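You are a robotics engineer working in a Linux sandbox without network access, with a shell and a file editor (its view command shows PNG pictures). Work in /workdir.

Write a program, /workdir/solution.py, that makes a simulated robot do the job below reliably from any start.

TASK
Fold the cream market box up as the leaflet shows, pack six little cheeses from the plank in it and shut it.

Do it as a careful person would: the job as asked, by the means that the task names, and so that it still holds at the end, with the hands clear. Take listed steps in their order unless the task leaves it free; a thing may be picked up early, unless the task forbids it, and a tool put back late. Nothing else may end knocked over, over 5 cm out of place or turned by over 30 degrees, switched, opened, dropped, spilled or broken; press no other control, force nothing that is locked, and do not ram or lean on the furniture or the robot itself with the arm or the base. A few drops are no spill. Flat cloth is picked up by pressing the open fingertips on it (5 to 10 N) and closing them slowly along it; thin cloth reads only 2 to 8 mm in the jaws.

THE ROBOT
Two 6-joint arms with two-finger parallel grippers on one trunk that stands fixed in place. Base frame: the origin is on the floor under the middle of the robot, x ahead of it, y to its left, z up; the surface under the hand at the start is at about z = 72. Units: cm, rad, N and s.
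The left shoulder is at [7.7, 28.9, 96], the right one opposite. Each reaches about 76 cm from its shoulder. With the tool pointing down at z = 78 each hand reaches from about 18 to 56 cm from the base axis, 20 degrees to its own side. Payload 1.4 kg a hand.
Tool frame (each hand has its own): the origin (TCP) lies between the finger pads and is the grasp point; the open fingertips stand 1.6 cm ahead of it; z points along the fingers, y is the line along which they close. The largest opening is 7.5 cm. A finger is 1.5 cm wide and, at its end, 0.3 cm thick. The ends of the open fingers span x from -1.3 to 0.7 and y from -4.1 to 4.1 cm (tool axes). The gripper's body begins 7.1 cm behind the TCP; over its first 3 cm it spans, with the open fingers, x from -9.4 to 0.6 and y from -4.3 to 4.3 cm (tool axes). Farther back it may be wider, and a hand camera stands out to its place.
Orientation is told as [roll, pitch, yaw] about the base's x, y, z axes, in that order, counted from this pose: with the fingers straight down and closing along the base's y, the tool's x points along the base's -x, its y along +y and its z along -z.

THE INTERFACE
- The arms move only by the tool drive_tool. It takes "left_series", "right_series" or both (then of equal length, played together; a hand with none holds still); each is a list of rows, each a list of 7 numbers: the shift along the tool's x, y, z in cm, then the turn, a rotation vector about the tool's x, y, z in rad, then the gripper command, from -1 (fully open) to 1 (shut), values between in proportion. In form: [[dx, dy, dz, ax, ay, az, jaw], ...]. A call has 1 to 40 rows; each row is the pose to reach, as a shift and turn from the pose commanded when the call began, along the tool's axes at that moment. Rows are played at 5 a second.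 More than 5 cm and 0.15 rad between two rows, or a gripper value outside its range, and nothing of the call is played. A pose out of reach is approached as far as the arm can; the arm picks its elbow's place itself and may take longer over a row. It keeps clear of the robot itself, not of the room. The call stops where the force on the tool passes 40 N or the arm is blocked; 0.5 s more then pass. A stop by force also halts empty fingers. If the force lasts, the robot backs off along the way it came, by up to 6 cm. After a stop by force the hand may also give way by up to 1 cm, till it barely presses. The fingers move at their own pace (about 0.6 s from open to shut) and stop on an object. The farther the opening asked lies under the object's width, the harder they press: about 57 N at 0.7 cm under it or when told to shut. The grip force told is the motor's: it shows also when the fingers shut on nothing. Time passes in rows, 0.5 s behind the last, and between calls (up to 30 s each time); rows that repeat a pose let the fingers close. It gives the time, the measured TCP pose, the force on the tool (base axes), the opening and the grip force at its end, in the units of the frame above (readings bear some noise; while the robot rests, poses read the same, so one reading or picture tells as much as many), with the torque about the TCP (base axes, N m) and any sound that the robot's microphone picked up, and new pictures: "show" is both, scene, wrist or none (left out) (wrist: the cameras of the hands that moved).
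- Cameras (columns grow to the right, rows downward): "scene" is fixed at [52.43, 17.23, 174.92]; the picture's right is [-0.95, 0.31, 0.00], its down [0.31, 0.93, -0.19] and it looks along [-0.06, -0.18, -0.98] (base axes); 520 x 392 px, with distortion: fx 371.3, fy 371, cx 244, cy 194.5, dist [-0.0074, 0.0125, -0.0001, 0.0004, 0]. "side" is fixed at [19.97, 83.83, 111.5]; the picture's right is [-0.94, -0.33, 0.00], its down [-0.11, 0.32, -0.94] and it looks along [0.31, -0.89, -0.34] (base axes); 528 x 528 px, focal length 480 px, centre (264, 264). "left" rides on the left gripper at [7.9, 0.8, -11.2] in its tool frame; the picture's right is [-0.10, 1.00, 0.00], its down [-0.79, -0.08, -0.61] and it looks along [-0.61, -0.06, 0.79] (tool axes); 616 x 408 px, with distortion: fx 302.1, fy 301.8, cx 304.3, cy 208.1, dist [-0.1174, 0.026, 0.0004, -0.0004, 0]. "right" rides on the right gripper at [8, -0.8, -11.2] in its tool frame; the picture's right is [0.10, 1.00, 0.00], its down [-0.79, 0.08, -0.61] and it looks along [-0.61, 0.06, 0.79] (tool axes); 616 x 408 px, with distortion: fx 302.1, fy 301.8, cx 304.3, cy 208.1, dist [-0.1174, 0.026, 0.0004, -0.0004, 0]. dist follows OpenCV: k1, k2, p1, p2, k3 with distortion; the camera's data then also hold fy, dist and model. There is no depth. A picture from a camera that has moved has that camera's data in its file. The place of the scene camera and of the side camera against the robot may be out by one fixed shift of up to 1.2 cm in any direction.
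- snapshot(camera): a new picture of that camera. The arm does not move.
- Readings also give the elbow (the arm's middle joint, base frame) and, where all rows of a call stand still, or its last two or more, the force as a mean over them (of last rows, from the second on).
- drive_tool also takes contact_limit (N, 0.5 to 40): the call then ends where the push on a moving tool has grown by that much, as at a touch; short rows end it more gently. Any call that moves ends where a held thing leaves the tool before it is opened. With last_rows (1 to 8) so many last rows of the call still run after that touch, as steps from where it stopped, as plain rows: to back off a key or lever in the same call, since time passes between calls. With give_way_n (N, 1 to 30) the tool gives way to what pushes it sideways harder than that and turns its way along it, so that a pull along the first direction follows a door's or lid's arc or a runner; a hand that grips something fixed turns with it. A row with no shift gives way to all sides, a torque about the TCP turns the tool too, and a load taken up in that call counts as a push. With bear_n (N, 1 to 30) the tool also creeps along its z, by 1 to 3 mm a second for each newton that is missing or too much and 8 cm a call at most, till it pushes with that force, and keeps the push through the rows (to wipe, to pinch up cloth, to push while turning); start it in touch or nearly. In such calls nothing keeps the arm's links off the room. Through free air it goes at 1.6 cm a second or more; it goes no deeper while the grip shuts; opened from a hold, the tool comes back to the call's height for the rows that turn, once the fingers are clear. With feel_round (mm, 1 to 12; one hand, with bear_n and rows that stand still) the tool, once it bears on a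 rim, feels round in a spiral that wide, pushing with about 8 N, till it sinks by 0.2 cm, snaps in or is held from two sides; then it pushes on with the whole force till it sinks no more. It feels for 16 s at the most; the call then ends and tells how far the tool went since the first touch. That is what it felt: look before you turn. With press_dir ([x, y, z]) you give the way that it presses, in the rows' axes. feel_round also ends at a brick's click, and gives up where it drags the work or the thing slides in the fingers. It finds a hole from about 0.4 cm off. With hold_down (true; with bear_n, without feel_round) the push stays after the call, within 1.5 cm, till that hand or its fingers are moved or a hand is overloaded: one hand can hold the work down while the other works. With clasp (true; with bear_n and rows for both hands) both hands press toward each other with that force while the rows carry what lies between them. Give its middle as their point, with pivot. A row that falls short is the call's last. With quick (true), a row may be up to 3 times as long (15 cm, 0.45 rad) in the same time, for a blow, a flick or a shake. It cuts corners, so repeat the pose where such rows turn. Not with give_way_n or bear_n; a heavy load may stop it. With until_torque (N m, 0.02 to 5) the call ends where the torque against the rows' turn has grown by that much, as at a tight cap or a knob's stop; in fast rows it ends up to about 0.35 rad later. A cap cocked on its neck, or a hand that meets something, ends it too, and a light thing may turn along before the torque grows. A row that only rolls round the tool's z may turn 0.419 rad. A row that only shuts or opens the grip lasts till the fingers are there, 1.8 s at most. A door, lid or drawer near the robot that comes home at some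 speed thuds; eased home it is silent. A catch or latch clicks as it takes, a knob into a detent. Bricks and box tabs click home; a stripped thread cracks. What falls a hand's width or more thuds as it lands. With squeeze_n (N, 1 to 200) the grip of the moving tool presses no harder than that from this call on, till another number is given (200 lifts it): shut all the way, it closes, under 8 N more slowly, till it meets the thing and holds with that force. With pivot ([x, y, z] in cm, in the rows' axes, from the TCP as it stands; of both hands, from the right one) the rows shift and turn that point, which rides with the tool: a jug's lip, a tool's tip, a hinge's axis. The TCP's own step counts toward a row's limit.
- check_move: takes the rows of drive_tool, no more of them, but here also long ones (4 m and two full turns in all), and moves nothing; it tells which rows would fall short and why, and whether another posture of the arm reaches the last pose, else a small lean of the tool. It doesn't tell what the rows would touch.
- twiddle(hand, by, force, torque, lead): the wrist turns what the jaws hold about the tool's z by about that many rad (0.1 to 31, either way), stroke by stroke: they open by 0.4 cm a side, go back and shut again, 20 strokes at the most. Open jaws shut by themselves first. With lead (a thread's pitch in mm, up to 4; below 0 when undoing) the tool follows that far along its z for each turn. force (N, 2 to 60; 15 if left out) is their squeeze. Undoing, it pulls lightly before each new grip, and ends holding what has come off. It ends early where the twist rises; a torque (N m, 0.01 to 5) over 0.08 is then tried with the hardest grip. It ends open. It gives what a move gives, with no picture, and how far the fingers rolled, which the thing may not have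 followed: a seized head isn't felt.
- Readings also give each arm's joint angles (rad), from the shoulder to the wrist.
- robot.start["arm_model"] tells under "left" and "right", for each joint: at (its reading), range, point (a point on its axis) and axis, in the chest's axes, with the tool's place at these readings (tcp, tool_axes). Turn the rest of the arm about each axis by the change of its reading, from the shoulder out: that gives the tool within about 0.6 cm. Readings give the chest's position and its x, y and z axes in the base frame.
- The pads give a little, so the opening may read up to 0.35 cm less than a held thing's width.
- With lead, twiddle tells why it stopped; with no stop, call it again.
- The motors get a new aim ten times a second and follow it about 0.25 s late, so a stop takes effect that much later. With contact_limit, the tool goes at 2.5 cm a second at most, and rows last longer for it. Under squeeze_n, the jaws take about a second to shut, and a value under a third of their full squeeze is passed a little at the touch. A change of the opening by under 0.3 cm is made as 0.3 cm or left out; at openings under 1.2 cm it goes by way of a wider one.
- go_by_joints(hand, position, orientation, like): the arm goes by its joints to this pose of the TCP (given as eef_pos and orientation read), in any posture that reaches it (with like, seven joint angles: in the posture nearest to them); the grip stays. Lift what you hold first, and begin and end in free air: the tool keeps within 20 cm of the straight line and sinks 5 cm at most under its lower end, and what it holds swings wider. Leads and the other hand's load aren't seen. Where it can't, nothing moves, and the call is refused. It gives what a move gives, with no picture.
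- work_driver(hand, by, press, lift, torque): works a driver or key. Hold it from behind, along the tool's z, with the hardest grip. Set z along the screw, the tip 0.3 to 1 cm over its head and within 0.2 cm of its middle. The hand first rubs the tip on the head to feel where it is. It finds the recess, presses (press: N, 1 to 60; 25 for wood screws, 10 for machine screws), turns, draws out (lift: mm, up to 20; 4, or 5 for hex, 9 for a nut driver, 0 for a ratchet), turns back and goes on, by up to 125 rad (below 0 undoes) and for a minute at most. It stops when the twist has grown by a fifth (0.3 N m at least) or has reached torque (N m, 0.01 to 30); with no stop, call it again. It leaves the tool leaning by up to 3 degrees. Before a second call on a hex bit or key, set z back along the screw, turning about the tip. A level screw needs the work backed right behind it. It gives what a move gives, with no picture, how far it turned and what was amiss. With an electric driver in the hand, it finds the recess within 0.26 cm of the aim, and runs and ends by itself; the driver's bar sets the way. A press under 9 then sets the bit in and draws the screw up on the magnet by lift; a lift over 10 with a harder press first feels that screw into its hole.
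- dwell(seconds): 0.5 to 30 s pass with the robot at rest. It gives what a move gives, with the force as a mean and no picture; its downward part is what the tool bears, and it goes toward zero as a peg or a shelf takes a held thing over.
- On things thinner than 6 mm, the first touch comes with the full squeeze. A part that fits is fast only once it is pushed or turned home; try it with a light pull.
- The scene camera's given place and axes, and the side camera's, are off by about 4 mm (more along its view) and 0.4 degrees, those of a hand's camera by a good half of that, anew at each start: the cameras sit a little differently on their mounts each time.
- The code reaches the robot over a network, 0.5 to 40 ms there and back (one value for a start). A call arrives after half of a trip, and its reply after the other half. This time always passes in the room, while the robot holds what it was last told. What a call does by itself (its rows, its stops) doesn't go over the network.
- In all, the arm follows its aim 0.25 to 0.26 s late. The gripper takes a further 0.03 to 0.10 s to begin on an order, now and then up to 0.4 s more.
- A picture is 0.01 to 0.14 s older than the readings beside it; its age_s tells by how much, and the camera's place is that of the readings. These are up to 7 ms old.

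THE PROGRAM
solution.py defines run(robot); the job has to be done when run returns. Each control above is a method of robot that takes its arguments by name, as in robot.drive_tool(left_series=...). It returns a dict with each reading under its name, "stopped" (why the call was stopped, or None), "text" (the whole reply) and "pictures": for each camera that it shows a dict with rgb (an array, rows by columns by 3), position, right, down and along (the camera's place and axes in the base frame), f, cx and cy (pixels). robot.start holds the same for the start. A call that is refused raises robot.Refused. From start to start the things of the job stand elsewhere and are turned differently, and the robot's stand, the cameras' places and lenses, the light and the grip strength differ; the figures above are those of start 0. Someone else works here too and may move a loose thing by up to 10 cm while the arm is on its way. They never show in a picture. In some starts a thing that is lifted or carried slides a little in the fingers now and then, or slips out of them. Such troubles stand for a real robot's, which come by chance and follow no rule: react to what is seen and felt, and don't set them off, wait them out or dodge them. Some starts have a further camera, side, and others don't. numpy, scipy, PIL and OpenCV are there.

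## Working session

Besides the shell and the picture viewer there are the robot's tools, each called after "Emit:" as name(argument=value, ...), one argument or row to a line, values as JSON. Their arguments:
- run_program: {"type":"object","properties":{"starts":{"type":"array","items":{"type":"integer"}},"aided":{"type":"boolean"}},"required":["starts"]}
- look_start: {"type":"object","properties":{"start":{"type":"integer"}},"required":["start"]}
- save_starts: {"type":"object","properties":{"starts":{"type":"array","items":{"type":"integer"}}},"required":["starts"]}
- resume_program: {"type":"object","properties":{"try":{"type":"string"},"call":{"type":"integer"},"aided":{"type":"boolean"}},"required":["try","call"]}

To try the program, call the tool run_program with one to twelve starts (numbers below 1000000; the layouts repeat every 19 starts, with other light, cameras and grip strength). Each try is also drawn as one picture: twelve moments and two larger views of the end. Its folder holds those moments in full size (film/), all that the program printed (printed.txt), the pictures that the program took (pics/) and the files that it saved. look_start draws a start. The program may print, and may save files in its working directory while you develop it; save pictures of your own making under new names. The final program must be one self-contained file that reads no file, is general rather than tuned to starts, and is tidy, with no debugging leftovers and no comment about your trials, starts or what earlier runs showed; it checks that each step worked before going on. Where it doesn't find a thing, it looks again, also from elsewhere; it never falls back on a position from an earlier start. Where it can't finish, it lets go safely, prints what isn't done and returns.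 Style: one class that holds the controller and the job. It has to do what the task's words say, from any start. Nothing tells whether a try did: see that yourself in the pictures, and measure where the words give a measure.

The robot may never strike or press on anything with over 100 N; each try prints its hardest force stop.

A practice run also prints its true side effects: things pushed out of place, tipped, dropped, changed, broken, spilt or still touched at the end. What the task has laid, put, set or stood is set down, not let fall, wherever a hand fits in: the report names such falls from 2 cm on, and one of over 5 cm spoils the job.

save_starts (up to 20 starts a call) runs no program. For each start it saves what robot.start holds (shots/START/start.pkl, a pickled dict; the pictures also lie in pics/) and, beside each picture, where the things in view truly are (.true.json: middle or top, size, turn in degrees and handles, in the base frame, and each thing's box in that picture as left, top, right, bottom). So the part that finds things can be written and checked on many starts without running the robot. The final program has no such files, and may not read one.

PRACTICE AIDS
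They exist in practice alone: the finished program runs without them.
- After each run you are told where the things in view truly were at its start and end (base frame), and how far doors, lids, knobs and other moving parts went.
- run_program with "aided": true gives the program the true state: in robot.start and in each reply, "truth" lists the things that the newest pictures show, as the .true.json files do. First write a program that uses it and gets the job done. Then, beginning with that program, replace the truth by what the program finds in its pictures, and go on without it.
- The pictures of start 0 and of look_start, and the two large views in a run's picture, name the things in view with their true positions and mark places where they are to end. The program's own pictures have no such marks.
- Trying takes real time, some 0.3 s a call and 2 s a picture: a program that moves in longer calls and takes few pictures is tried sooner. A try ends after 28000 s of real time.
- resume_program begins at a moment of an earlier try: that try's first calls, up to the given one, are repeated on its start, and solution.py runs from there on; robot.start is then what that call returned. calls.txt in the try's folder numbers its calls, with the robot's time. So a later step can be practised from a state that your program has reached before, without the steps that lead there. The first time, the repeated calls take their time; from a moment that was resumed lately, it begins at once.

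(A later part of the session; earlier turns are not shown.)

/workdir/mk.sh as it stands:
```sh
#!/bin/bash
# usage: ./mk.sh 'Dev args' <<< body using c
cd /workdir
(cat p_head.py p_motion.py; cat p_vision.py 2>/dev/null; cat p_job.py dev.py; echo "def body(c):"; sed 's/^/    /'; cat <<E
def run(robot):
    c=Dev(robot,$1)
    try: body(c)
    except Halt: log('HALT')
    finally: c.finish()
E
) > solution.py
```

View /workdir/tmp/t.png

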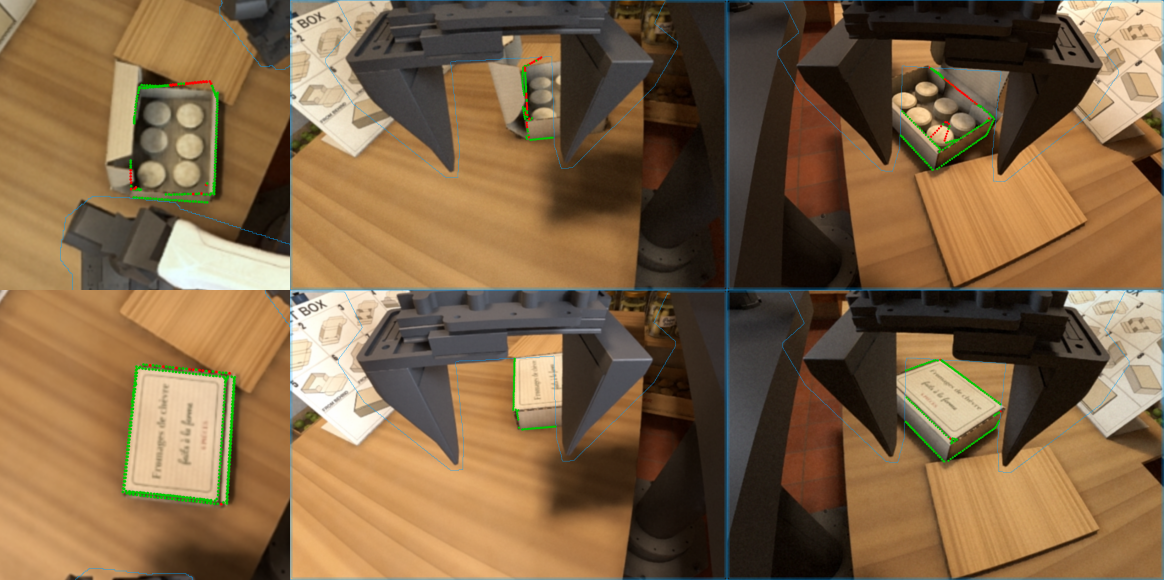

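```bash
cd /workdir && wc -l p_*.py dev.py mk.sh && cat p_head.py
```

```text
  331 p_head.py
  564 p_job.py
  207 p_motion.py
  273 p_vision.py
  111 dev.py
   11 mk.sh
 1497 total
"""Folds the market box from its flat blank, packs six cheeses and shuts it.

Lengths are in cm and angles in degrees, joint angles in rad. The box frame has
its origin on the table under the middle of the floor, u toward the lid, v to
the left and z up. Panels are described where they lie in the flat blank.
"""
from collections import namedtuple
from contextlib import suppress
from copy import deepcopy
from functools import partial
from itertools import product
from types import SimpleNamespace

import cv2
import numpy as np
from scipy.spatial.transform import Rotation

HANDS = ("left", "right")
SIGN = {"left": 1, "right": -1}
OTHER = {"left": "right", "right": "left"}
TABLE = 72.0
CARD = 0.3
OPEN = 7.5
TIP = (0.0, 0.0, 1.6)
DOWN = np.diag([-1.0, 1.0, -1.0])
JOINTS = [0, 1, 3, 4, 5, 6]
STIFFNESS = np.array([80.0, 80.0, 80.0, 12.0, 12.0, 10.0])
FLEX = np.radians([0.0, 0.0, 0.0, 1.1, 1.0, 1.0])

# A place for a hand: its point `tip` (tool axes) at `point`, pushing with `force`.
Way = namedtuple("Way", "point turn width tip force", defaults=(None, TIP, (0, 0, 0)))
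Panel = namedtuple("Panel", "parent pivot axis outline")
# Fingers flat on both faces of a panel, as in the flat blank: their tips at `spot`, so deep above the card,
# pointing toward `heading`, with the camera to the left (`side` 1) or right (-1) of that.
Grip = namedtuple("Grip", "panel spot heading side depth", defaults=(0.0,))


def mirrored(outline):
    return [(u, -v) for u, v in outline]


def whole(half):
    return half + mirrored(half)[::-1]


SIDE = [(-6.8, 9.65), (6.8, 9.65), (6.8, 14.52), (-6.8, 14.52)]
FRONT_EAR = [(-6.8, 9.95), (-12.75, 9.95), (-12.75, 13.25), (-10.8, 14.3), (-6.8, 14.3)]
BACK_EAR = [(6.8, 9.95), (12.6, 9.95), (12.6, 13.25), (10.7, 14.3), (6.8, 14.3)]
WING = [(12.7, 9.2), (24.65, 9.2), (23.25, 13.25), (17.2, 13.25), (14.9, 11.98), (13.37, 10.58)]
INNER = [(-17.45, 3.7), (-17.75, 3.8), (-17.75, 6.8), (-17.45, 6.9), (-17.45, 9.1), (-12.75, 9.35)]
PANELS = {
    "floor": Panel(None, None, None, whole([(-7.15, 9.65), (7.15, 9.65)])),
    "left side": Panel("floor", (0, 9.65), (1, 0, 0), SIDE),
    "right side": Panel("floor", (0, -9.65), (-1, 0, 0), mirrored(SIDE)),
    "left front ear": Panel("left side", (-6.8, 0), (0, 1, 0), FRONT_EAR),
    "right front ear": Panel("right side", (-6.8, 0), (0, 1, 0), mirrored(FRONT_EAR)),
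    "left back ear": Panel("left side", (6.8, 0), (0, -1, 0), BACK_EAR),
    "right back ear": Panel("right side", (6.8, 0), (0, -1, 0), mirrored(BACK_EAR)),
    "front wall": Panel("floor", (-7.15, 0), (0, 1, 0), whole([(-12.05, 9.65), (-7.15, 9.65)])),
    "wall top": Panel("front wall", (-12.05, 0), (0, 1, 0), whole([(-12.75, 9.35), (-12.05, 9.35)])),
    "inner wall": Panel("wall top", (-12.75, 0), (0, 1, 0), whole(INNER)),
    "back wall": Panel("floor", (7.15, 0), (0, -1, 0), whole([(7.15, 9.65), (12.1, 9.65)])),
    "lid": Panel("back wall", (12.1, 0), (0, -1, 0), whole([(12.1, 9.2), (25.35, 9.2)])),
    "left lid wing": Panel("lid", (0, 9.2), (1, 0, 0), WING),
    "right lid wing": Panel("lid", (0, -9.2), (-1, 0, 0), mirrored(WING)),
    "lid flap": Panel("lid", (25.35, 0), (0, -1, 0), whole([(25.35, 8.65), (29.5, 7.45)])),
}

FOLDS = list(PANELS)[1:]

# The unknowns: the box's place and turn, its folds, the arms' joint offsets and the cameras' mounts.
CAMERAS = (*HANDS, "scene")
OFFSETS = {"left": slice(17, 23), "right": slice(23, 29)}
MOUNTS = {"left": slice(29, 35), "right": slice(35, 41), "scene": slice(41, 47)}
FIRST_DOUBT = np.r_[20, 20, 1, [0.01] * 14, [0.008, 0.02, 0.03, 0.04, 0.04, 0.04] * 2,
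                    [0.2, 0.2, 0.3, 0.005, 0.005, 0.005] * 2, 0.7, 0.7, 0.9, 0.007, 0.007, 0.007]
DRIFT = np.r_[0.3, 0.3, 0.017, [0.026] * 14, [0.0005] * 12, np.zeros(18)]
BELIEF = ("origin", "yaw", "angles", "offsets", "mounts", "spread", "support")
UNKNOWNS = len(FIRST_DOUBT)
SAMPLE_WORTH = 0.25
JITTER = {True: np.repeat([0.08, 0.003], 3), False: np.repeat([0.03, 0.0003], 3)}

# Rough shapes of the hand in tool axes, to tell what it hides.
CUBE = np.array(list(product((-1.0, 1.0), repeat=3)))
BALL = np.array([point / np.linalg.norm(point) for point in np.array(list(product((-1, 0, 1), repeat=3))) if point.any()])
FINGER = [(x, y, z) for z, low, thick in ((1.7, -1.3, 0.4), (-5.0, -6.8, 2.9), (-7.0, -8.0, 2.9))
          for x in (low, 0.8) for y in (-0.1, thick)]
PALM = ((-4.3, 0, -8.4), (5.2, 5.0, 1.6))
STALK = (((8.5, 0, -11.7), (1.6, 2.0, 1.6)), ((0, 0, -14), (1, 1, 1)))

# The cheeses: the rim of the top face over the foot, the tops on which they may stand, and their places in the box.
RING = np.array([(np.cos(angle), np.sin(angle), 0) for angle in np.radians(np.arange(0, 360, 7.5))])
CHEESE_RIM = 2.35 * RING + (0, 0, 2.15)
PLANK = TABLE + 1.0
SLOTS = [np.array([u, v, CARD]) for u in (3.3, -2.5) for v in (0, 5.7, -5.7)]
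PACKING = (34.5, 9, 5)
CHEESE_TIP, CARRY = (-0.3, 0, 1.6), 7.5

# Poses from which the hands' cameras see the flat blank: fingertips, then azimuth, tilt and roll.
VIEWS = {"left": [((32, 18, 95), 0, 0, 0), ((32, 0, 90), -20, 25, 50), ((54, 10, 91), -90, 35, 70),
                  ((52, 15, 85), 60, 25, -100), ((37, 29, 92), 0, 40, -100)],
         "right": [((36, -5, 93), 0, 3, 55), ((33, -5, 88), 10, 25, 90), ((46, 7, 85), -10, 30, 80),
                   ((44, 21, 86), 70, 35, -40), ((32, 5, 91), 90, 42, -20)]}

LOOKOUTS = {"left": ((34, 37, 91), 0, 10, -60), "right": ((32, -14, 91), 0, 10, 65)}


def spin(vector):
    """Matrix of a rotation vector in rad."""
    angle = np.sqrt(np.dot(vector, vector))
    if angle < 1e-12:
        return np.eye(3)
    x, y, z = np.asarray(vector) / angle
    cross = np.array([[0, -z, y], [z, 0, -x], [-y, x, 0]])
    return np.eye(3) + np.sin(angle) * cross + (1 - np.cos(angle)) * cross @ cross


def unspin(matrix):
    return Rotation.from_matrix(matrix).as_rotvec()


def rx(angle):
    return spin([np.radians(angle), 0, 0])


def ry(angle):
    return spin([0, np.radians(angle), 0])


def rz(angle):
    return spin([0, 0, np.radians(angle)])


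def lean(azimuth, tilt, roll=0.0):
    """Tool turn: rolled about the vertical, then tilted to point toward the azimuth."""
    return rz(azimuth) @ ry(-tilt) @ rz(roll - azimuth) @ DOWN


def sweep(start, end, step=10.0):
    """Values after start up to end, at most a step apart."""
    count = max(1, int(np.ceil(abs(end - start) / step)))
    return np.linspace(start, end, count + 1)[1:]


def grid(reach, step, heights=(0.0,)):
    """Shifts over a square, at each of the heights."""
    steps = np.arange(-reach, reach + step / 2, step)
    return np.stack(np.meshgrid(steps, steps, heights), -1).reshape(-1, 3)


def side_grip(hand, tilt, u=0.0):
    sign, height = SIGN[hand], 1.4 if tilt < 0 else 1.9
    return Grip(hand + " side", (u, sign * (9.65 + height)), sign * (tilt - 90), -sign)


def front_grip(height):
    return Grip("front wall", (-7.0 - height, -5.0), 32, -1, 0.35)


def shifted(way, shift):
    return way._replace(point=np.add(way.point, shift))


def raised(way, height, width=None):
    return shifted(way, (0, 0, height))._replace(width=way.width if width is None else width)


def tipped(way, pivot, turn):
    """A way that rides with the box as this is turned about a point."""
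    return way._replace(point=pivot + turn @ np.subtract(way.point, pivot), turn=turn @ way.turn)


def panel_frames(angles):
    """Turn and shift that take each panel from the flat blank to the box frame."""
    frames = {}
    for name, panel in PANELS.items():
        if panel.parent is None:
            frames[name] = (np.eye(3), np.array([0, 0, CARD / 2]))
            continue
        turn, shift = frames[panel.parent]
        fold = spin(np.radians(angles[name]) * np.array(panel.axis, float))
        pivot = np.array([*panel.pivot, 0.0])
        frames[name] = (turn @ fold, shift + turn @ (pivot - fold @ pivot))
    return frames


def on_lid(slope, wall, reach, v):
    """A point on the outside of the lid, so far from its hinge."""
    hinge = np.array([7.15, v, CARD / 2]) + ry(-wall) @ (4.95, 0, 0)
    return hinge + ry(-slope) @ (reach, 0, -CARD / 2)


def lid_push(slope, wall, reach, tilt=45, down=0.0, drag=0.0, v=0.0):
    """The left hand's fingertips on the outside of the lid."""
    return Way(on_lid(slope, wall, reach, v), rx(-tilt) @ DOWN, 0, (0.4, 0, 1.6), (-drag, 0, -down))


def backstop(u, z, pitch=30, v=0.0, force=0.0):
    """The right hand's fingertips before the box."""
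    return Way((u, v, z), rx(35) @ ry(-pitch) @ rz(90) @ DOWN, 0, (0, -0.3, 1.6), (force, 0, 0))


def panel_map():
    """The flat blank as a picture of panel numbers, 20 cells to the cm."""
    cells = np.full((640, 1000), -1, np.int16)
    for index, panel in reversed(list(enumerate(PANELS.values()))):
        cv2.fillPoly(cells, [np.round((np.array(panel.outline) + (19, 16)) * 20).astype(np.int32)], index)
    return cells


def at_pixels(image, pixels):
    cells = np.clip(np.round(pixels), 0, np.array(image.shape[1::-1]) - 1).astype(int)
    return image[cells[..., 1], cells[..., 0]]


def panel_at(spots, cells=panel_map()):
    return at_pixels(cells, (spots + (19, 16)) * 20)


def rim_points():
    """Points along the panels' rims: place, outward direction, whether the rim is cut, and the panel."""
    rows = []
    for index, panel in enumerate(PANELS.values()):
        corners = np.array(panel.outline, float)
        for start, end in zip(corners, np.roll(corners, -1, 0)):
            length = np.linalg.norm(end - start)
            outward = (end - start)[::-1] * (1, -1) / length
            outward *= -1 if panel_at((start + end) / 2 + 0.15 * outward) == index else 1
            count = int(length / 0.5) if length > 0.65 else 0
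            for spot in start + np.outer((np.arange(count) + 0.5) / max(count, 1), end - start):
                if panel_at(spot + 0.12 * outward) >= 0 or panel_at(spot + 0.45 * outward) < 0:
                    rows.append((*spot, 0, *outward, 0, panel_at(spot + 0.12 * outward) < 0, index))
    rows = np.array(rows)
    return SimpleNamespace(point=rows[:, :3], outward=rows[:, 3:6], free=rows[:, 6] > 0, panel=rows[:, 7].astype(int))


def carries(name, other):
    """Whether a panel's fold moves the other panel."""
    return other is not None and (name == other or carries(name, PANELS[other].parent))


RIMS = rim_points()
CARRIES = np.array([[carries(name, other) for other in PANELS] for name in PANELS])


def camera_pose(picture):
    left, _, right = np.linalg.svd(np.array([picture["right"], picture["down"], picture["along"]]).T)
    return np.array(picture["position"], float), left @ right


def project(view, points):
    """Pixels of points, and whether they lie before the camera."""
    local = (points - view.place) @ view.turn
    flat = local[..., :2] / np.maximum(local[..., 2:], 0.5)
    square = np.minimum((flat ** 2).sum(-1, keepdims=True), 2.5)
    first, second, *skew = view.bend[:4]
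    skew = np.array(skew[::-1])
    bent = flat * (1 + first * square + second * square ** 2 + 2 * (flat @ skew)[..., None]) + skew * square
    return bent * view.focal + view.centre, local[..., 2] > 1.0


def find_edges(view, pixels, normals, bright, reach, count=5):
    """The sharpest steps in the picture along lines through pixels: their distances and strengths."""
    steps = np.arange(-np.ceil(reach.max(initial=0)) - 4, np.ceil(reach.max(initial=0)) + 4.1, 0.5)
    if not len(pixels):
        return {"places": np.zeros((0, count)), "strengths": np.zeros((0, count))}
    lines = (pixels[:, None] + normals[:, None] * steps[:, None]).astype(np.float32)
    sideways = (normals[:, None, ::-1] * (1, -1)).astype(np.float32)
    colours = sum(cv2.remap(view.image, lines + shift * sideways, None, cv2.INTER_LINEAR, borderMode=cv2.BORDER_REPLICATE)
                  for shift in (-1.5, 0, 1.5)) / 3
    fall = (colours[:, :-4] - colours[:, 4:]) / (cv2.blur(colours, (17, 1))[:, 2:-2] + 20)
    paler = fall[..., 2] - fall[..., 0]
    sharp = np.where(bright[:, None], np.maximum(fall[..., 2], 0), np.hypot(fall[..., 1], 1.5 * paler))
    before, peak, after = sharp[:, :-2], sharp[:, 1:-1], sharp[:, 2:]
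    places = steps[3:-3] + 0.25 * (before - after) / np.minimum(before + after - 2 * peak, -1e-6)
    valid = (peak > before) & (peak >= after) & (np.abs(steps[3:-3]) <= reach[:, None])
    strengths = np.where(valid & (at_pixels(view.hidden, lines[:, 3:-3]) == 0), np.tanh(np.maximum(peak - 0.04, 0) / 0.12), 0)
    best = np.argsort(-strengths * (1 - 0.5 * np.abs(steps[3:-3]) / reach[:, None]), axis=1)[:, :count]
    return {"places": np.take_along_axis(places, best, 1), "strengths": np.take_along_axis(strengths, best, 1)}


def settle(marks, firmness, moved, change, blur):
    """Draws the model onto the edges found, ever more narrowly.

    Gives the score, the change of the unknowns, their spread and which points lie on an edge.
    """
    for share in blur * np.array([1, 0.7, 0.5, 0.35, 0.25, 0.17, 0.1, 0.06, 0.03, 0, 0, 0]):
        width = 0.9 ** 2 + (share * marks.doubt) ** 2
        gaps = marks.places - (marks.motion @ change)[:, None]
        belief = marks.strengths * np.exp(-0.5 * gaps ** 2 / width[:, None])
        weights = SAMPLE_WORTH * belief / ((belief.sum(1) + 0.25) * width)[:, None]
        stiffness = firmness + marks.motion.T * weights.sum(1) @ marks.motion
        change = np.linalg.solve(stiffness, marks.motion.T @ (weights * marks.places).sum(1) - firmness @ moved)
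    score = SAMPLE_WORTH * np.log1p(belief.sum(1) / 0.25).sum() - 0.5 * (moved + change) @ firmness @ (moved + change)
    return score, change, np.linalg.inv(stiffness), belief.max(1, initial=0) > 0.12


def slope_field(view, blur, red):
    """Toward where the picture gets brighter and, by the share `red`, less red; nothing behind the arms."""
    pale = cv2.GaussianBlur(np.log(view.image[..., 2] + 20) - red * np.log(view.image[..., 0] + 20), (0, 0), blur)
    field = np.stack(np.gradient(pale)[::-1], -1) * blur
    return field / (np.linalg.norm(field, axis=2, keepdims=True) + 0.06) * (view.hidden == 0)[..., None]


def match(view, field, points, outward, shifts):
    """How well a pale thing with this outline fits the picture at each shift."""
    inward = project(view, points - 0.05 * outward)[0] - project(view, points)[0]
    inward /= np.linalg.norm(inward, axis=1)[:, None]
    return (at_pixels(field, project(view, points + shifts[:, None])[0]) * inward).sum(2).mean(1)


def dark_apex(image, pixel):
    """The top of the dark wedge that a finger makes near a pixel."""
    left, top = np.round(pixel).astype(int) - 25
    patch = cv2.resize(image[top:top + 56, left:left + 51, 0], None, fx=4, fy=4, interpolation=cv2.INTER_CUBIC)
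    limit = np.percentile(patch[-40:], 15) + 30
    for _ in range(2):
        labels = cv2.connectedComponents((patch < limit).astype(np.uint8))[1]
        rows, columns = np.nonzero(labels == 1 + np.bincount(labels[-30:].ravel(), minlength=2)[1:].argmax())
        if len(rows) < 500 or not 20 <= rows.min() < 170:
            return np.array([1e3, 1e3])
        row, column = rows.min(), columns[rows < rows.min() + 8].mean()
        strip = patch[:, max(int(column) - 3, 0):int(column) + 4]
        limit = (np.median(strip[row + 16:row + 28]) + np.median(strip[row - 20:row - 10])) / 2
    return np.array([left + (column + 0.5) / 4 - 0.5, top + row / 4 - 0.5])


class Failed(Exception):
    """A step could not be done."""
```

```bash
cd /workdir && cat p_motion.py
```

```text
class BoxPacker:
    def __init__(self, robot):
        self.robot = robot
        self.reply = robot.start
        self.arms = {hand: self.arm_model(robot.start, hand) for hand in HANDS}
        self.offsets = {hand: np.zeros(6) for hand in HANDS}
        self.mounts = {camera: np.zeros(6) for camera in CAMERAS}
        self.spread = np.diag(FIRST_DOUBT ** 2)
        self.random = np.random.default_rng(0)
        self.support = np.zeros((2, len(PANELS)))
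        self.eyes = {hand: self.eye(hand) for hand in HANDS}
        self.origin = np.array([43.0, 15.0, TABLE])
        self.yaw = 0.0
        self.angles = dict.fromkeys(FOLDS, 0.0)
        self.widths = {hand: OPEN for hand in HANDS}
        self.grips = dict.fromkeys(HANDS)
        self.clicks = 0
        self.locked = ()
        self.adrift = set()
        self.commands, self.goals = {}, {}
        for hand in HANDS:
            self.resync(hand)

    # ------------------------------------------------------------ kinematics

    @staticmethod
    def arm_model(start, hand):
        model = start["arm_model"][hand]
        chest = np.array(start["chest position"], float)
        axes = np.array(model["axis"], float)[JOINTS]
        left, _, right = np.linalg.svd(np.array(model["tool_axes"]).T)
        return {"at": np.array(model["at"])[JOINTS], "range": np.array(model["range"])[JOINTS],
                "points": np.array(model["point"])[JOINTS] + chest,
                "axes": axes / np.linalg.norm(axes, axis=1)[:, None],
                "tcp": np.array(model["tcp"]) + chest, "turn": left @ right}

    def forward(self, hand, joints):
        """Place and turn of the TCP, and a point and the axis of each joint."""
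        arm = self.arms[hand]
        turn, shift, points, axes = np.eye(3), np.zeros(3), [], []
        for point, axis, angle in zip(arm["points"], arm["axes"], joints - arm["at"]):
            points.append(turn @ point + shift)
            axes.append(turn @ axis)
            step = spin(axis * angle)
            shift = shift + turn @ (point - step @ point)
            turn = turn @ step
        return turn @ arm["tcp"] + shift, turn @ arm["turn"], np.array(points), np.array(axes)

    def inverse(self, hand, place, turn, joints):
        """Joint angles for a pose, near the given ones, and how far they fall short."""
        limits = self.arms[hand]["range"] + self.offsets[hand][:, None]
        for _ in range(40):
            at, now, points, axes = self.forward(hand, joints)
            error = np.r_[place - at, 20 * unspin(turn @ now.T)]
            if np.linalg.norm(error) < 0.05:
                break
            jacobian = np.vstack([np.cross(axes, at - points).T, 20 * axes.T])
            step = np.linalg.solve(jacobian.T @ jacobian + np.eye(6), jacobian.T @ error)
            step *= min(1.0, 0.4 / np.abs(step).max())
            joints = np.clip(joints + step, limits[:, 0], limits[:, 1])
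        return joints, np.linalg.norm(error)

    def joint_errors(self, hand, joints):
        """True joint angles less those read: fixed offsets and the sag of the wrist."""
        place, turn, points, axes = self.forward(hand, joints)
        torque = np.cross(place - 12 * turn[:, 2] - points, [0, 0, -0.0785])
        torque[3] += np.cross(points[4] - points[3], [0, 0, -0.039])
        return self.offsets[hand] + FLEX * (torque * axes).sum(1)

    def displaced(self, hand, place, turn, joints, change):
        """A pose as it is after the joints have moved by a small change."""
        before, after = self.forward(hand, joints), self.forward(hand, joints + change)
        return place + after[0] - before[0], after[1] @ before[1].T @ turn

    def joints(self, hand):
        return np.array(self.reply[hand + "_joint angles"])[JOINTS]

    def reading(self, hand):
        turn = Rotation.from_euler("xyz", self.reply[hand + "_orientation"]).as_matrix() @ DOWN
        return np.array(self.reply[hand + "_eef_pos"], float), turn

    def pose(self, hand):
        """Where the TCP truly is, as far as known."""
        joints = self.joints(hand)
        return self.displaced(hand, *self.reading(hand), joints, self.joint_errors(hand, joints))

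    def to_world(self, point):
        return self.origin + rz(self.yaw) @ np.asarray(point, float)

    def to_box(self, point):
        return rz(self.yaw).T @ (np.asarray(point, float) - self.origin)

    def where(self, hand, tip=TIP):
        """A point of the tool in the box frame."""
        place, turn = self.pose(hand)
        return self.to_box(place + turn @ np.array(tip, float))

    # ---------------------------------------------------------------- motion

    def resync(self, hand):
        self.commands[hand] = self.reading(hand)
        self.goals[hand] = (*self.pose(hand), np.zeros(3))

    def fixed(self, point, turn, width=None):
        """A way given in the base frame."""
        return Way(self.to_box(point), rz(self.yaw).T @ turn, width)

    def plan(self, hand, ways, step, swing):
        """Rows through the ways: the true pose meant, its command and the opening."""
        place, turn, force = self.goals[hand]
        width, joints, rows = self.widths[hand], self.joints(hand), []
        for way in ways:
            tip = np.array(way.tip, float)
            first, last = place + turn @ tip, self.to_world(way.point)
            twist = unspin(turn.T @ rz(self.yaw) @ way.turn)
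            push = rz(self.yaw) @ np.array(way.force, float)
            width = width if way.width is None else way.width
            count = int(np.ceil(max(1, np.linalg.norm(last - first) / step, np.linalg.norm(twist) / swing,
                                    np.linalg.norm(push - force) / 2.5)))
            for part in np.arange(1, count + 1) / count:
                now, point = turn @ spin(twist * part), first + (last - first) * part
                goal = (point - now @ tip, now, force + (push - force) * part)
                joints, _ = self.inverse(hand, goal[0], now, joints)
                _, _, points, axes = self.forward(hand, joints)
                change = np.cross(axes, point - points) @ goal[2] / 100 * (1 / STIFFNESS + FLEX)
                change -= self.joint_errors(hand, joints)
                rows.append((goal, self.displaced(hand, goal[0], now, joints, change), width))
            place, turn, force = goal
        return rows

    def series(self, hand, rows):
        place, turn = self.commands[hand]
        return [[*map(float, turn.T @ (p - place)), *map(float, unspin(turn.T @ t)),
                 float(np.clip(1 - 2 * width / OPEN, -1, 1))] for _, (p, t), width in rows]

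    def move(self, left=None, right=None, step=3.0, swing=0.11, **options):
        """Takes the hands through their ways together."""
        plans = {hand: self.plan(hand, ways, step, swing) for hand, ways in zip(HANDS, (left, right)) if ways}
        length = max(map(len, plans.values()))
        for first in range(0, length, 40):
            self.anchor()
            parts = {hand: (rows + rows[-1:] * (length - len(rows)))[first:first + 40]
                     for hand, rows in plans.items()}
            self.call("drive_tool", **{hand + "_series": self.series(hand, rows)
                                       for hand, rows in parts.items()}, **options)
            for hand, rows in parts.items():
                self.goals[hand], self.commands[hand], self.widths[hand] = rows[-1]
            if self.reply["stopped"] or "out of reach" in self.reply["text"]:
                self.check_arrival(parts)

    def check_arrival(self, hands):
        """After a move that ended early, makes sure that the hands got nearly there."""
        goals = {hand: self.goals[hand] for hand in hands}
        for hand in hands:
            self.resync(hand)
            self.adrift.add(hand)
        for hand, (place, turn, _) in goals.items():
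            at, now = self.pose(hand)
            if np.linalg.norm(at - place) > 2.0 or np.linalg.norm(unspin(now.T @ turn)) > 0.15:
                raise Failed(self.reply["stopped"] or f"the {hand} hand can't get there")

    def anchor(self):
        """Rows count from the pose last commanded, which is unknown after a stop. This sets it anew."""
        for hand in sorted(self.adrift):
            place, turn = self.commands[hand]
            with suppress(Failed):
                self.call("go_by_joints", hand=hand, position=place.tolist(), like=list(self.reply[hand + "_joint angles"]),
                          orientation=Rotation.from_matrix(turn @ DOWN).as_euler("xyz").tolist())
                if not self.reply["stopped"]:
                    self.adrift.remove(hand)

    def act(self, hand, ways, **options):
        self.move(**{hand: ways}, **options)

    def posture(self, hand, way):
        """Joint angles for a way, and how far they fall short of it."""
        turn = rz(self.yaw) @ way.turn
        place = self.to_world(way.point) - turn @ np.array(way.tip, float)
        return self.inverse(hand, place, turn, np.array([0.5, 0.7, 1.3, 1.1, 1.57, 0.0]))

    def swing_to(self, hand, way):
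        """Ways that lead to a far one by even joint motion."""
        start, end = self.joints(hand) + self.offsets[hand], self.posture(hand, way)[0]
        poses = [self.forward(hand, start + part * (end - start))
                 for part in sweep(0, 1, 0.08 / max(0.08, np.abs(end - start).max()))[:-1]]
        return [self.fixed(place + turn @ np.array(TIP), turn, way.width) for place, turn, _, _ in poses] + [way]

    def travel(self, **ways):
        self.move(**{hand: self.swing_to(hand, way) for hand, way in ways.items()}, step=4.5, swing=0.14)

    def here(self, hand):
        """The way at which a hand is now."""
        return Way(self.where(hand), rz(-self.yaw) @ self.pose(hand)[1])

    def call(self, control, **arguments):
        try:
            self.reply = getattr(self.robot, control)(**arguments)
        except self.robot.Refused as refusal:
            raise Failed(f"refused: {refusal}") from None
        self.clicks += self.reply["text"].partition("heard:")[2].partition("\n")[0].count("click")

    def wait(self, seconds):
        self.call("dwell", seconds=seconds)

    def park(self, *hands):
        self.travel(**{hand: self.fixed((36, SIGN[hand] * 42, 94), DOWN, OPEN) for hand in hands})
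```

```bash
cd /workdir && cat p_vision.py
```

```text
    # ---------------------------------------------------------------- seeing

    def doubt(self, shift, turn):
        """Allows for the box having moved by about so much."""
        self.spread[:3, :3] += np.diag([shift, shift, np.radians(turn)]) ** 2

    def expect(self, angles, doubt):
        """Sets folds to what they should be now, give or take."""
        for name, angle in angles.items():
            index = 3 + FOLDS.index(name)
            self.angles[name] = angle
            self.spread[index], self.spread[:, index] = 0, 0
            self.spread[index, index] = np.radians(doubt) ** 2

    def correct(self, change):
        self.origin[:2] += change[:2]
        self.yaw += np.degrees(change[2])
        for name, angle in zip(FOLDS, change[3:]):
            self.angles[name] += np.degrees(angle)
        for hand in HANDS:
            self.offsets[hand] += change[OFFSETS[hand]]
        for camera in CAMERAS:
            self.mounts[camera] += change[MOUNTS[camera]]

    def belief(self):
        return deepcopy({name: getattr(self, name) for name in BELIEF})

    def believe(self, belief):
        vars(self).update(deepcopy(belief))

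    def eye(self, hand):
        """Place and turn of a hand's camera in the tool's axes."""
        (place, turn), (tcp, tool) = camera_pose(self.reply["pictures"][hand]), self.reading(hand)
        return tool.T @ (place - tcp), tool.T @ turn

    def view(self, name):
        return self.prepare(name, self.robot.snapshot(camera=name)["pictures"][name])

    def prepare(self, name, picture):
        """A picture with its camera's data and with a mask of where the arms are in it."""
        view = SimpleNamespace(
            name=name, given=camera_pose(picture), bend=picture.get("dist", (0, 0, 0, 0, 0)),
            image=cv2.GaussianBlur(np.asarray(picture["rgb"], np.float32), (0, 0), 0.6),
            focal=np.array([picture["f"], picture.get("fy", picture["f"])]),
            centre=np.array([picture["cx"], picture["cy"]]))
        self.aim(view)
        view.hidden = np.zeros(view.image.shape[:2], np.uint8)
        for hand in HANDS:
            for points in self.solids(hand, hand == name):
                pixels, seen = project(view, points)
                if seen.sum() > 2:
                    cv2.fillConvexPoly(view.hidden, cv2.convexHull(pixels[seen].astype(np.int32)), 1)
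        view.hidden = cv2.dilate(view.hidden, np.ones((7, 7)))
        view.hidden[:3], view.hidden[-3:], view.hidden[:, :3], view.hidden[:, -3:] = 1, 1, 1, 1
        return view

    def aim(self, view, jitter=np.zeros(6)):
        """Sets the true place of a view's camera, and how its shift and turn depend on the unknowns."""
        place, turn = view.given
        view.leverage = np.zeros((6, UNKNOWNS))
        if view.name in HANDS:
            (tcp, tool), (place, turn) = self.pose(view.name), self.eyes[view.name]
            place, turn = tcp + tool @ place, tool @ turn
            _, _, points, axes = self.forward(view.name, self.joints(view.name) + self.offsets[view.name])
            view.leverage[:, OFFSETS[view.name]] = np.vstack([np.cross(axes, place - points).T, axes.T])
        mount = self.mounts[view.name]
        view.leverage[:, MOUNTS[view.name]] = np.kron(np.eye(2), turn)
        view.place = place + turn @ mount[:3] + jitter[:3]
        view.turn = spin(jitter[3:]) @ turn @ spin(mount[3:])

    def solids(self, hand, fingers_only):
        """Sets of points whose hulls cover an arm."""
        place, turn = self.pose(hand)
        half = self.reply[hand + "_grip_width"] / 2
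        parts = [np.array(FINGER) * (1, side, 1) + (0, side * half, 0) for side in (1, -1)] + [CUBE * PALM[1] + PALM[0]]
        if fingers_only:
            return [place + part @ turn.T for part in parts]
        parts += [np.vstack([CUBE * size + centre for centre, size in STALK])]
        points = self.forward(hand, self.joints(hand) + self.offsets[hand])[2]
        chain = [place + turn @ (-4.5, 0, -12), *points[[4, 3, 2, 1]]]
        return ([place + part @ turn.T for part in parts]
                + [np.vstack([a + BALL * radius, b + BALL * radius])
                   for a, b, radius in zip(chain, chain[1:], (5.0, 5.5, 5.0, 5.5))])

    def world_frames(self):
        return [(rz(self.yaw) @ turn, self.to_world(shift)) for turn, shift in panel_frames(self.angles).values()]

    def box_depth(self, eye, points):
        """How far along the rays from an eye to points the box is first met, as a share of the way."""
        depth = np.full(len(points), np.inf)
        for index, (turn, shift) in enumerate(self.world_frames()):
            start, rays = (eye - shift) @ turn, (points - eye) @ turn
            for face in (-0.45 * CARD, 0.0, 0.45 * CARD):
                share = (face - start[2]) / np.where(np.abs(rays[:, 2]) < 1e-9, 1e-9, rays[:, 2])
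                hit = (panel_at(start[:2] + share[:, None] * rays[:, :2]) == index) & (share > 0)
                depth[hit] = np.minimum(depth[hit], share[hit])
        return depth

    def edges(self, view):
        """Points on the box's edges that a view should show, their directions, kinds and panels."""
        turns, shifts = (np.array(part)[RIMS.panel] for part in zip(*self.world_frames()))
        middle, outward = np.einsum("nij,nj->ni", turns, RIMS.point) + shifts, np.einsum("nij,nj->ni", turns, RIMS.outward)
        sight = middle - view.place
        reach = np.linalg.norm(sight, axis=1)
        normal = turns[:, :, 2] * -np.sign((turns[:, :, 2] * sight).sum(1))[:, None]
        facing, band = -(normal * sight).sum(1) / reach, -(outward * sight).sum(1) / reach
        wide = RIMS.free & (CARD * np.abs(band) * view.focal[0] / reach > 3) & (band > 0)
        near, far = middle + normal * CARD / 2, middle - normal * CARD / 2
        pick = np.r_[np.arange(len(middle)), np.flatnonzero(wide)]
        points = np.vstack([np.where(band[:, None] > 0, far, near), near[wide]])
        inner = np.arange(len(pick)) >= len(middle)
        across = np.cross(np.cross(outward, normal), sight)
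        across *= np.sign((across * (outward - normal * np.sign(band)[:, None] * 0.2)).sum(1))[:, None]
        across = (across / np.linalg.norm(across, axis=1)[:, None])[pick]
        pixels, seen = project(view, points)
        seen &= ~at_pixels(view.hidden, pixels).astype(bool) & (np.abs(facing) + np.abs(band) > 0.35)[pick]
        pick, points, across, inner = pick[seen], points[seen], across[seen], inner[seen]
        own, beyond = (self.box_depth(view.place, points + gap * across) for gap in (-0.08, 0.1))
        clear = (own > 1 - 0.6 / reach[pick]) & (inner | (beyond > 1 + 0.7 / reach[pick]))
        bright = np.isinf(beyond) & (normal[pick, 2] > 0.6) | inner & (normal[pick, 2] > 0.8)
        return points[clear], across[clear], bright[clear], RIMS.panel[pick][clear]

    def measure(self, view, spread, column):
        """For each edge point: how it moves in the picture with the unknowns, and sharp edges near it."""
        points, across, bright, panels = self.edges(view)
        pixels = project(view, points)[0]
        slopes = np.stack([project(view, points + step)[0] - pixels for step in np.eye(3) * 0.01], 2) / 0.01
        along = np.einsum("nij,nj->ni", slopes, np.cross(across, points - view.place))
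        normals = along[:, ::-1] * (1, -1) / np.linalg.norm(along, axis=1)[:, None]
        pull = np.einsum("ni,nij->nj", normals, slopes)
        sign = np.sign((pull * across).sum(1))[:, None]
        normals, pull = normals * sign, pull * sign
        motion = np.zeros((len(points), len(spread)))
        motion[:, column:column + 6] = -np.hstack([pull, np.cross(points - view.place, pull)])
        motion[:, :UNKNOWNS] = motion[:, column:column + 6] @ view.leverage
        motion[:, :2], motion[:, 2] = pull[:, :2], np.cross(points - self.origin, pull)[:, 2]
        for index, (turn, shift) in enumerate(self.world_frames()[1:]):
            panel = PANELS[FOLDS[index]]
            arms = points - shift - turn @ (*panel.pivot, 0)
            motion[:, 3 + index] = np.cross(arms, pull) @ turn @ panel.axis * CARRIES[index + 1, panels]
        doubt = np.sqrt((motion @ spread * motion).sum(1))
        return SimpleNamespace(motion=motion, doubt=doubt, panels=panels, pixels=pixels, normals=normals,
                               **find_edges(view, pixels, normals, bright, np.clip(3 * doubt + 3, 4, 60)))

    def fit(self, views, tries=12):
        """Fits the box, the arms' errors and the cameras to the views. Gives the share of edges found."""
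        size = UNKNOWNS + 6 * len(views)
        prior = np.zeros((size, size))
        prior[:UNKNOWNS, :UNKNOWNS] = self.spread
        prior[UNKNOWNS:, UNKNOWNS:] = np.diag(np.concatenate([JITTER[view.name in HANDS] for view in views]) ** 2)
        firmness, total, spread = np.linalg.inv(prior), np.zeros(size), prior
        for view in views:
            self.aim(view)
        for stage in range(3):
            found = [self.measure(view, spread, UNKNOWNS + 6 * index) for index, view in enumerate(views)]
            marks = SimpleNamespace(**{key: np.concatenate([getattr(part, key) for part in found]) for key in vars(found[0])})
            starts = self.random.multivariate_normal(np.zeros(size), spread, 1 + tries // 4 ** stage)
            starts[0] = 0
            _, change, tight, hits = max((settle(marks, firmness, total, start, 0.6 if index else 1.0)
                                          for index, start in enumerate(starts)), key=lambda result: result[0])
            total, spread = total + change, tight + (0.15, 0.0, 0.0)[stage] * prior
            self.correct(change)
            for index, view in enumerate(views):
                self.aim(view, total[UNKNOWNS + 6 * index:][:6])
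        self.spread = tight[:UNKNOWNS, :UNKNOWNS]
        self.support = np.array([np.bincount(marks.panels[kind], minlength=len(PANELS)) for kind in (hits, ~hits)])
        self.debug = (found, change, hits)

    def share(self, panel=None):
        """The share of the edges, or of one panel's, that the last fit found in the pictures."""
        found, missed = self.support.sum(1) if panel is None else self.support[:, list(PANELS).index(panel)]
        return (found + 2) / (found + missed + 4)

    def search(self, view, reach):
        """Finds the box in the overhead view, wherever it lies within reach."""
        self.aim(view)
        origin, shifts, best = self.origin, grid(reach, 0.8), []
        hidden, view.hidden = view.hidden, np.zeros_like(view.hidden)
        points, across, _, _ = self.edges(view)
        view.hidden = hidden
        outline = np.flatnonzero(np.isinf(self.box_depth(view.place, points + 0.5 * across)))
        field, keep = slope_field(view, 1.8, 0.9), outline[::max(1, len(outline) // 100)]
        for turn in range(-48, 49, 4):
            scores = match(view, field, origin + (points[keep] - origin) @ rz(turn).T, across[keep] @ rz(turn).T, shifts)
            best.append((scores.max(), turn, *shifts[scores.argmax()]))
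        _, turn, *shift = max(best)
        self.origin, self.yaw = origin + shift, self.yaw + turn
        self.spread[:3], self.spread[:, :3] = 0, 0
        self.doubt(0.9, 2.5)

    def reconsider(self, views, start, guesses, panel=None):
        """Fits anew after each of the guesses, and keeps the outcome if it is clearly better."""
        best, belief = self.support.sum(1) @ (1, -2) + 25, self.belief()
        for guess in guesses:
            self.believe(start)
            guess()
            self.fit(views, 4)
            if self.support.sum(1) @ (1, -2) > best and self.share(panel) > 0.7:
                best, belief = self.support.sum(1) @ (1, -2), self.belief()
        self.believe(belief)

    def look(self, *hands, check=()):
        """Fits the model to new pictures from overhead and from these hands, or else from those near the box."""
        hands = hands or [hand for hand in HANDS if np.linalg.norm(self.where(hand)) < 32]
        views = [self.view(name) for name in ("scene", *hands)]
        self.update(views, check)
        return views

    def update(self, views, check=()):
        """Fits the model, seeks the box if that fits badly, and tries other angles for doubtful folds."""
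        drift = DRIFT.copy()
        drift[[3 + FOLDS.index(name) for name in self.locked]] = 0
        self.spread += np.diag(drift ** 2)
        start = self.belief()
        self.fit(views)
        if self.share() < 0.8:
            self.reconsider(views, start, [partial(self.search, views[0], 18)])
        for name in FOLDS:
            if name not in self.locked and self.share(name) < (0.85 if name in check else 0.4 * (self.share() < 0.8)):
                start.update(origin=self.origin, yaw=self.yaw, angles=self.angles)
                self.reconsider(views, start, [partial(self.refold, name, angle) for angle in range(0, 101, 10)], name)
        for view in views:
            self.aim(view)

    def refold(self, name, angle):
        """Guesses a fold's angle anew, and doubts the folds that it carries."""
        self.expect({other: self.angles[other] for other in FOLDS if carries(name, other)}, 8)
        self.expect({name: angle}, 4)
        self.doubt(0.7, 2)

    def sight_fingertips(self, views):
        """Corrects a hand camera's mount by where its views show the open fingertips."""
        view, image = views[-1], np.max([view.image for view in views], axis=0)
        place, turn = self.pose(view.name)
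        for side in (1, -1):
            self.aim(view)
            point = place + turn @ (0.6, side * (OPEN / 2 + 0.21), 1.6)
            pixel = project(view, point[None])[0][0]
            slopes = (project(view, point + np.eye(3) * 0.01)[0] - pixel).T / 0.01
            motion = np.zeros((2, UNKNOWNS))
            motion[:, MOUNTS[view.name]] = -np.hstack([slopes @ view.turn, np.cross(point - view.place, slopes) @ view.turn])
            miss = dark_apex(image, pixel) - pixel
            weight = np.linalg.inv(motion @ self.spread @ motion.T + np.eye(2) * 0.8 ** 2)
            if np.abs(miss).max() < 15:
                gain = self.spread @ motion.T @ weight
                self.correct(gain @ miss)
                self.spread -= gain @ motion @ self.spread

    def cheeses(self, view):
        """The feet of the cheeses that the overhead view shows in the box, and of those outside it."""
        def peaks(feet, least):
            scores, found = match(view, slope_field(view, 1.0, 0), feet[0] + CHEESE_RIM, RING, feet - feet[0]), []
            while scores.max() > least:
                found.append(feet[scores.argmax()])
                scores[np.linalg.norm(feet - found[-1], axis=1) < 4.4] = 0
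            return found

        floor, table = grid(7.2, 0.15, [CARD]), grid(32, 0.3) + (44, -6, PLANK)
        return (peaks(self.origin + floor[np.abs(floor[:, 0]) < 5.5] @ rz(self.yaw).T, 0.43),
                peaks(table[np.isinf(self.box_depth(view.place, table + (0, 0, 2.4)))], 0.56))

    def sight_cheese(self, foot, heights):
        """The foot of the cheese that the right hand's camera shows near a place, or None."""
        view, shifts, found = self.view("right"), grid(2.4, 0.2), []
        coarse, fine = slope_field(view, 3.0, 0.3), slope_field(view, 1.5, 0.3)
        for height in heights:
            spot = np.array([*foot[:2], height])
            for field, steps in ((coarse, shifts), (fine, grid(0.3, 0.05))):
                scores = match(view, field, spot + CHEESE_RIM, RING, steps)
                spot = spot + steps[scores.argmax()]
            found.append((scores.max(), spot))
        score, spot = max(found, key=lambda result: result[0])
        return spot if score > 0.45 else None
```

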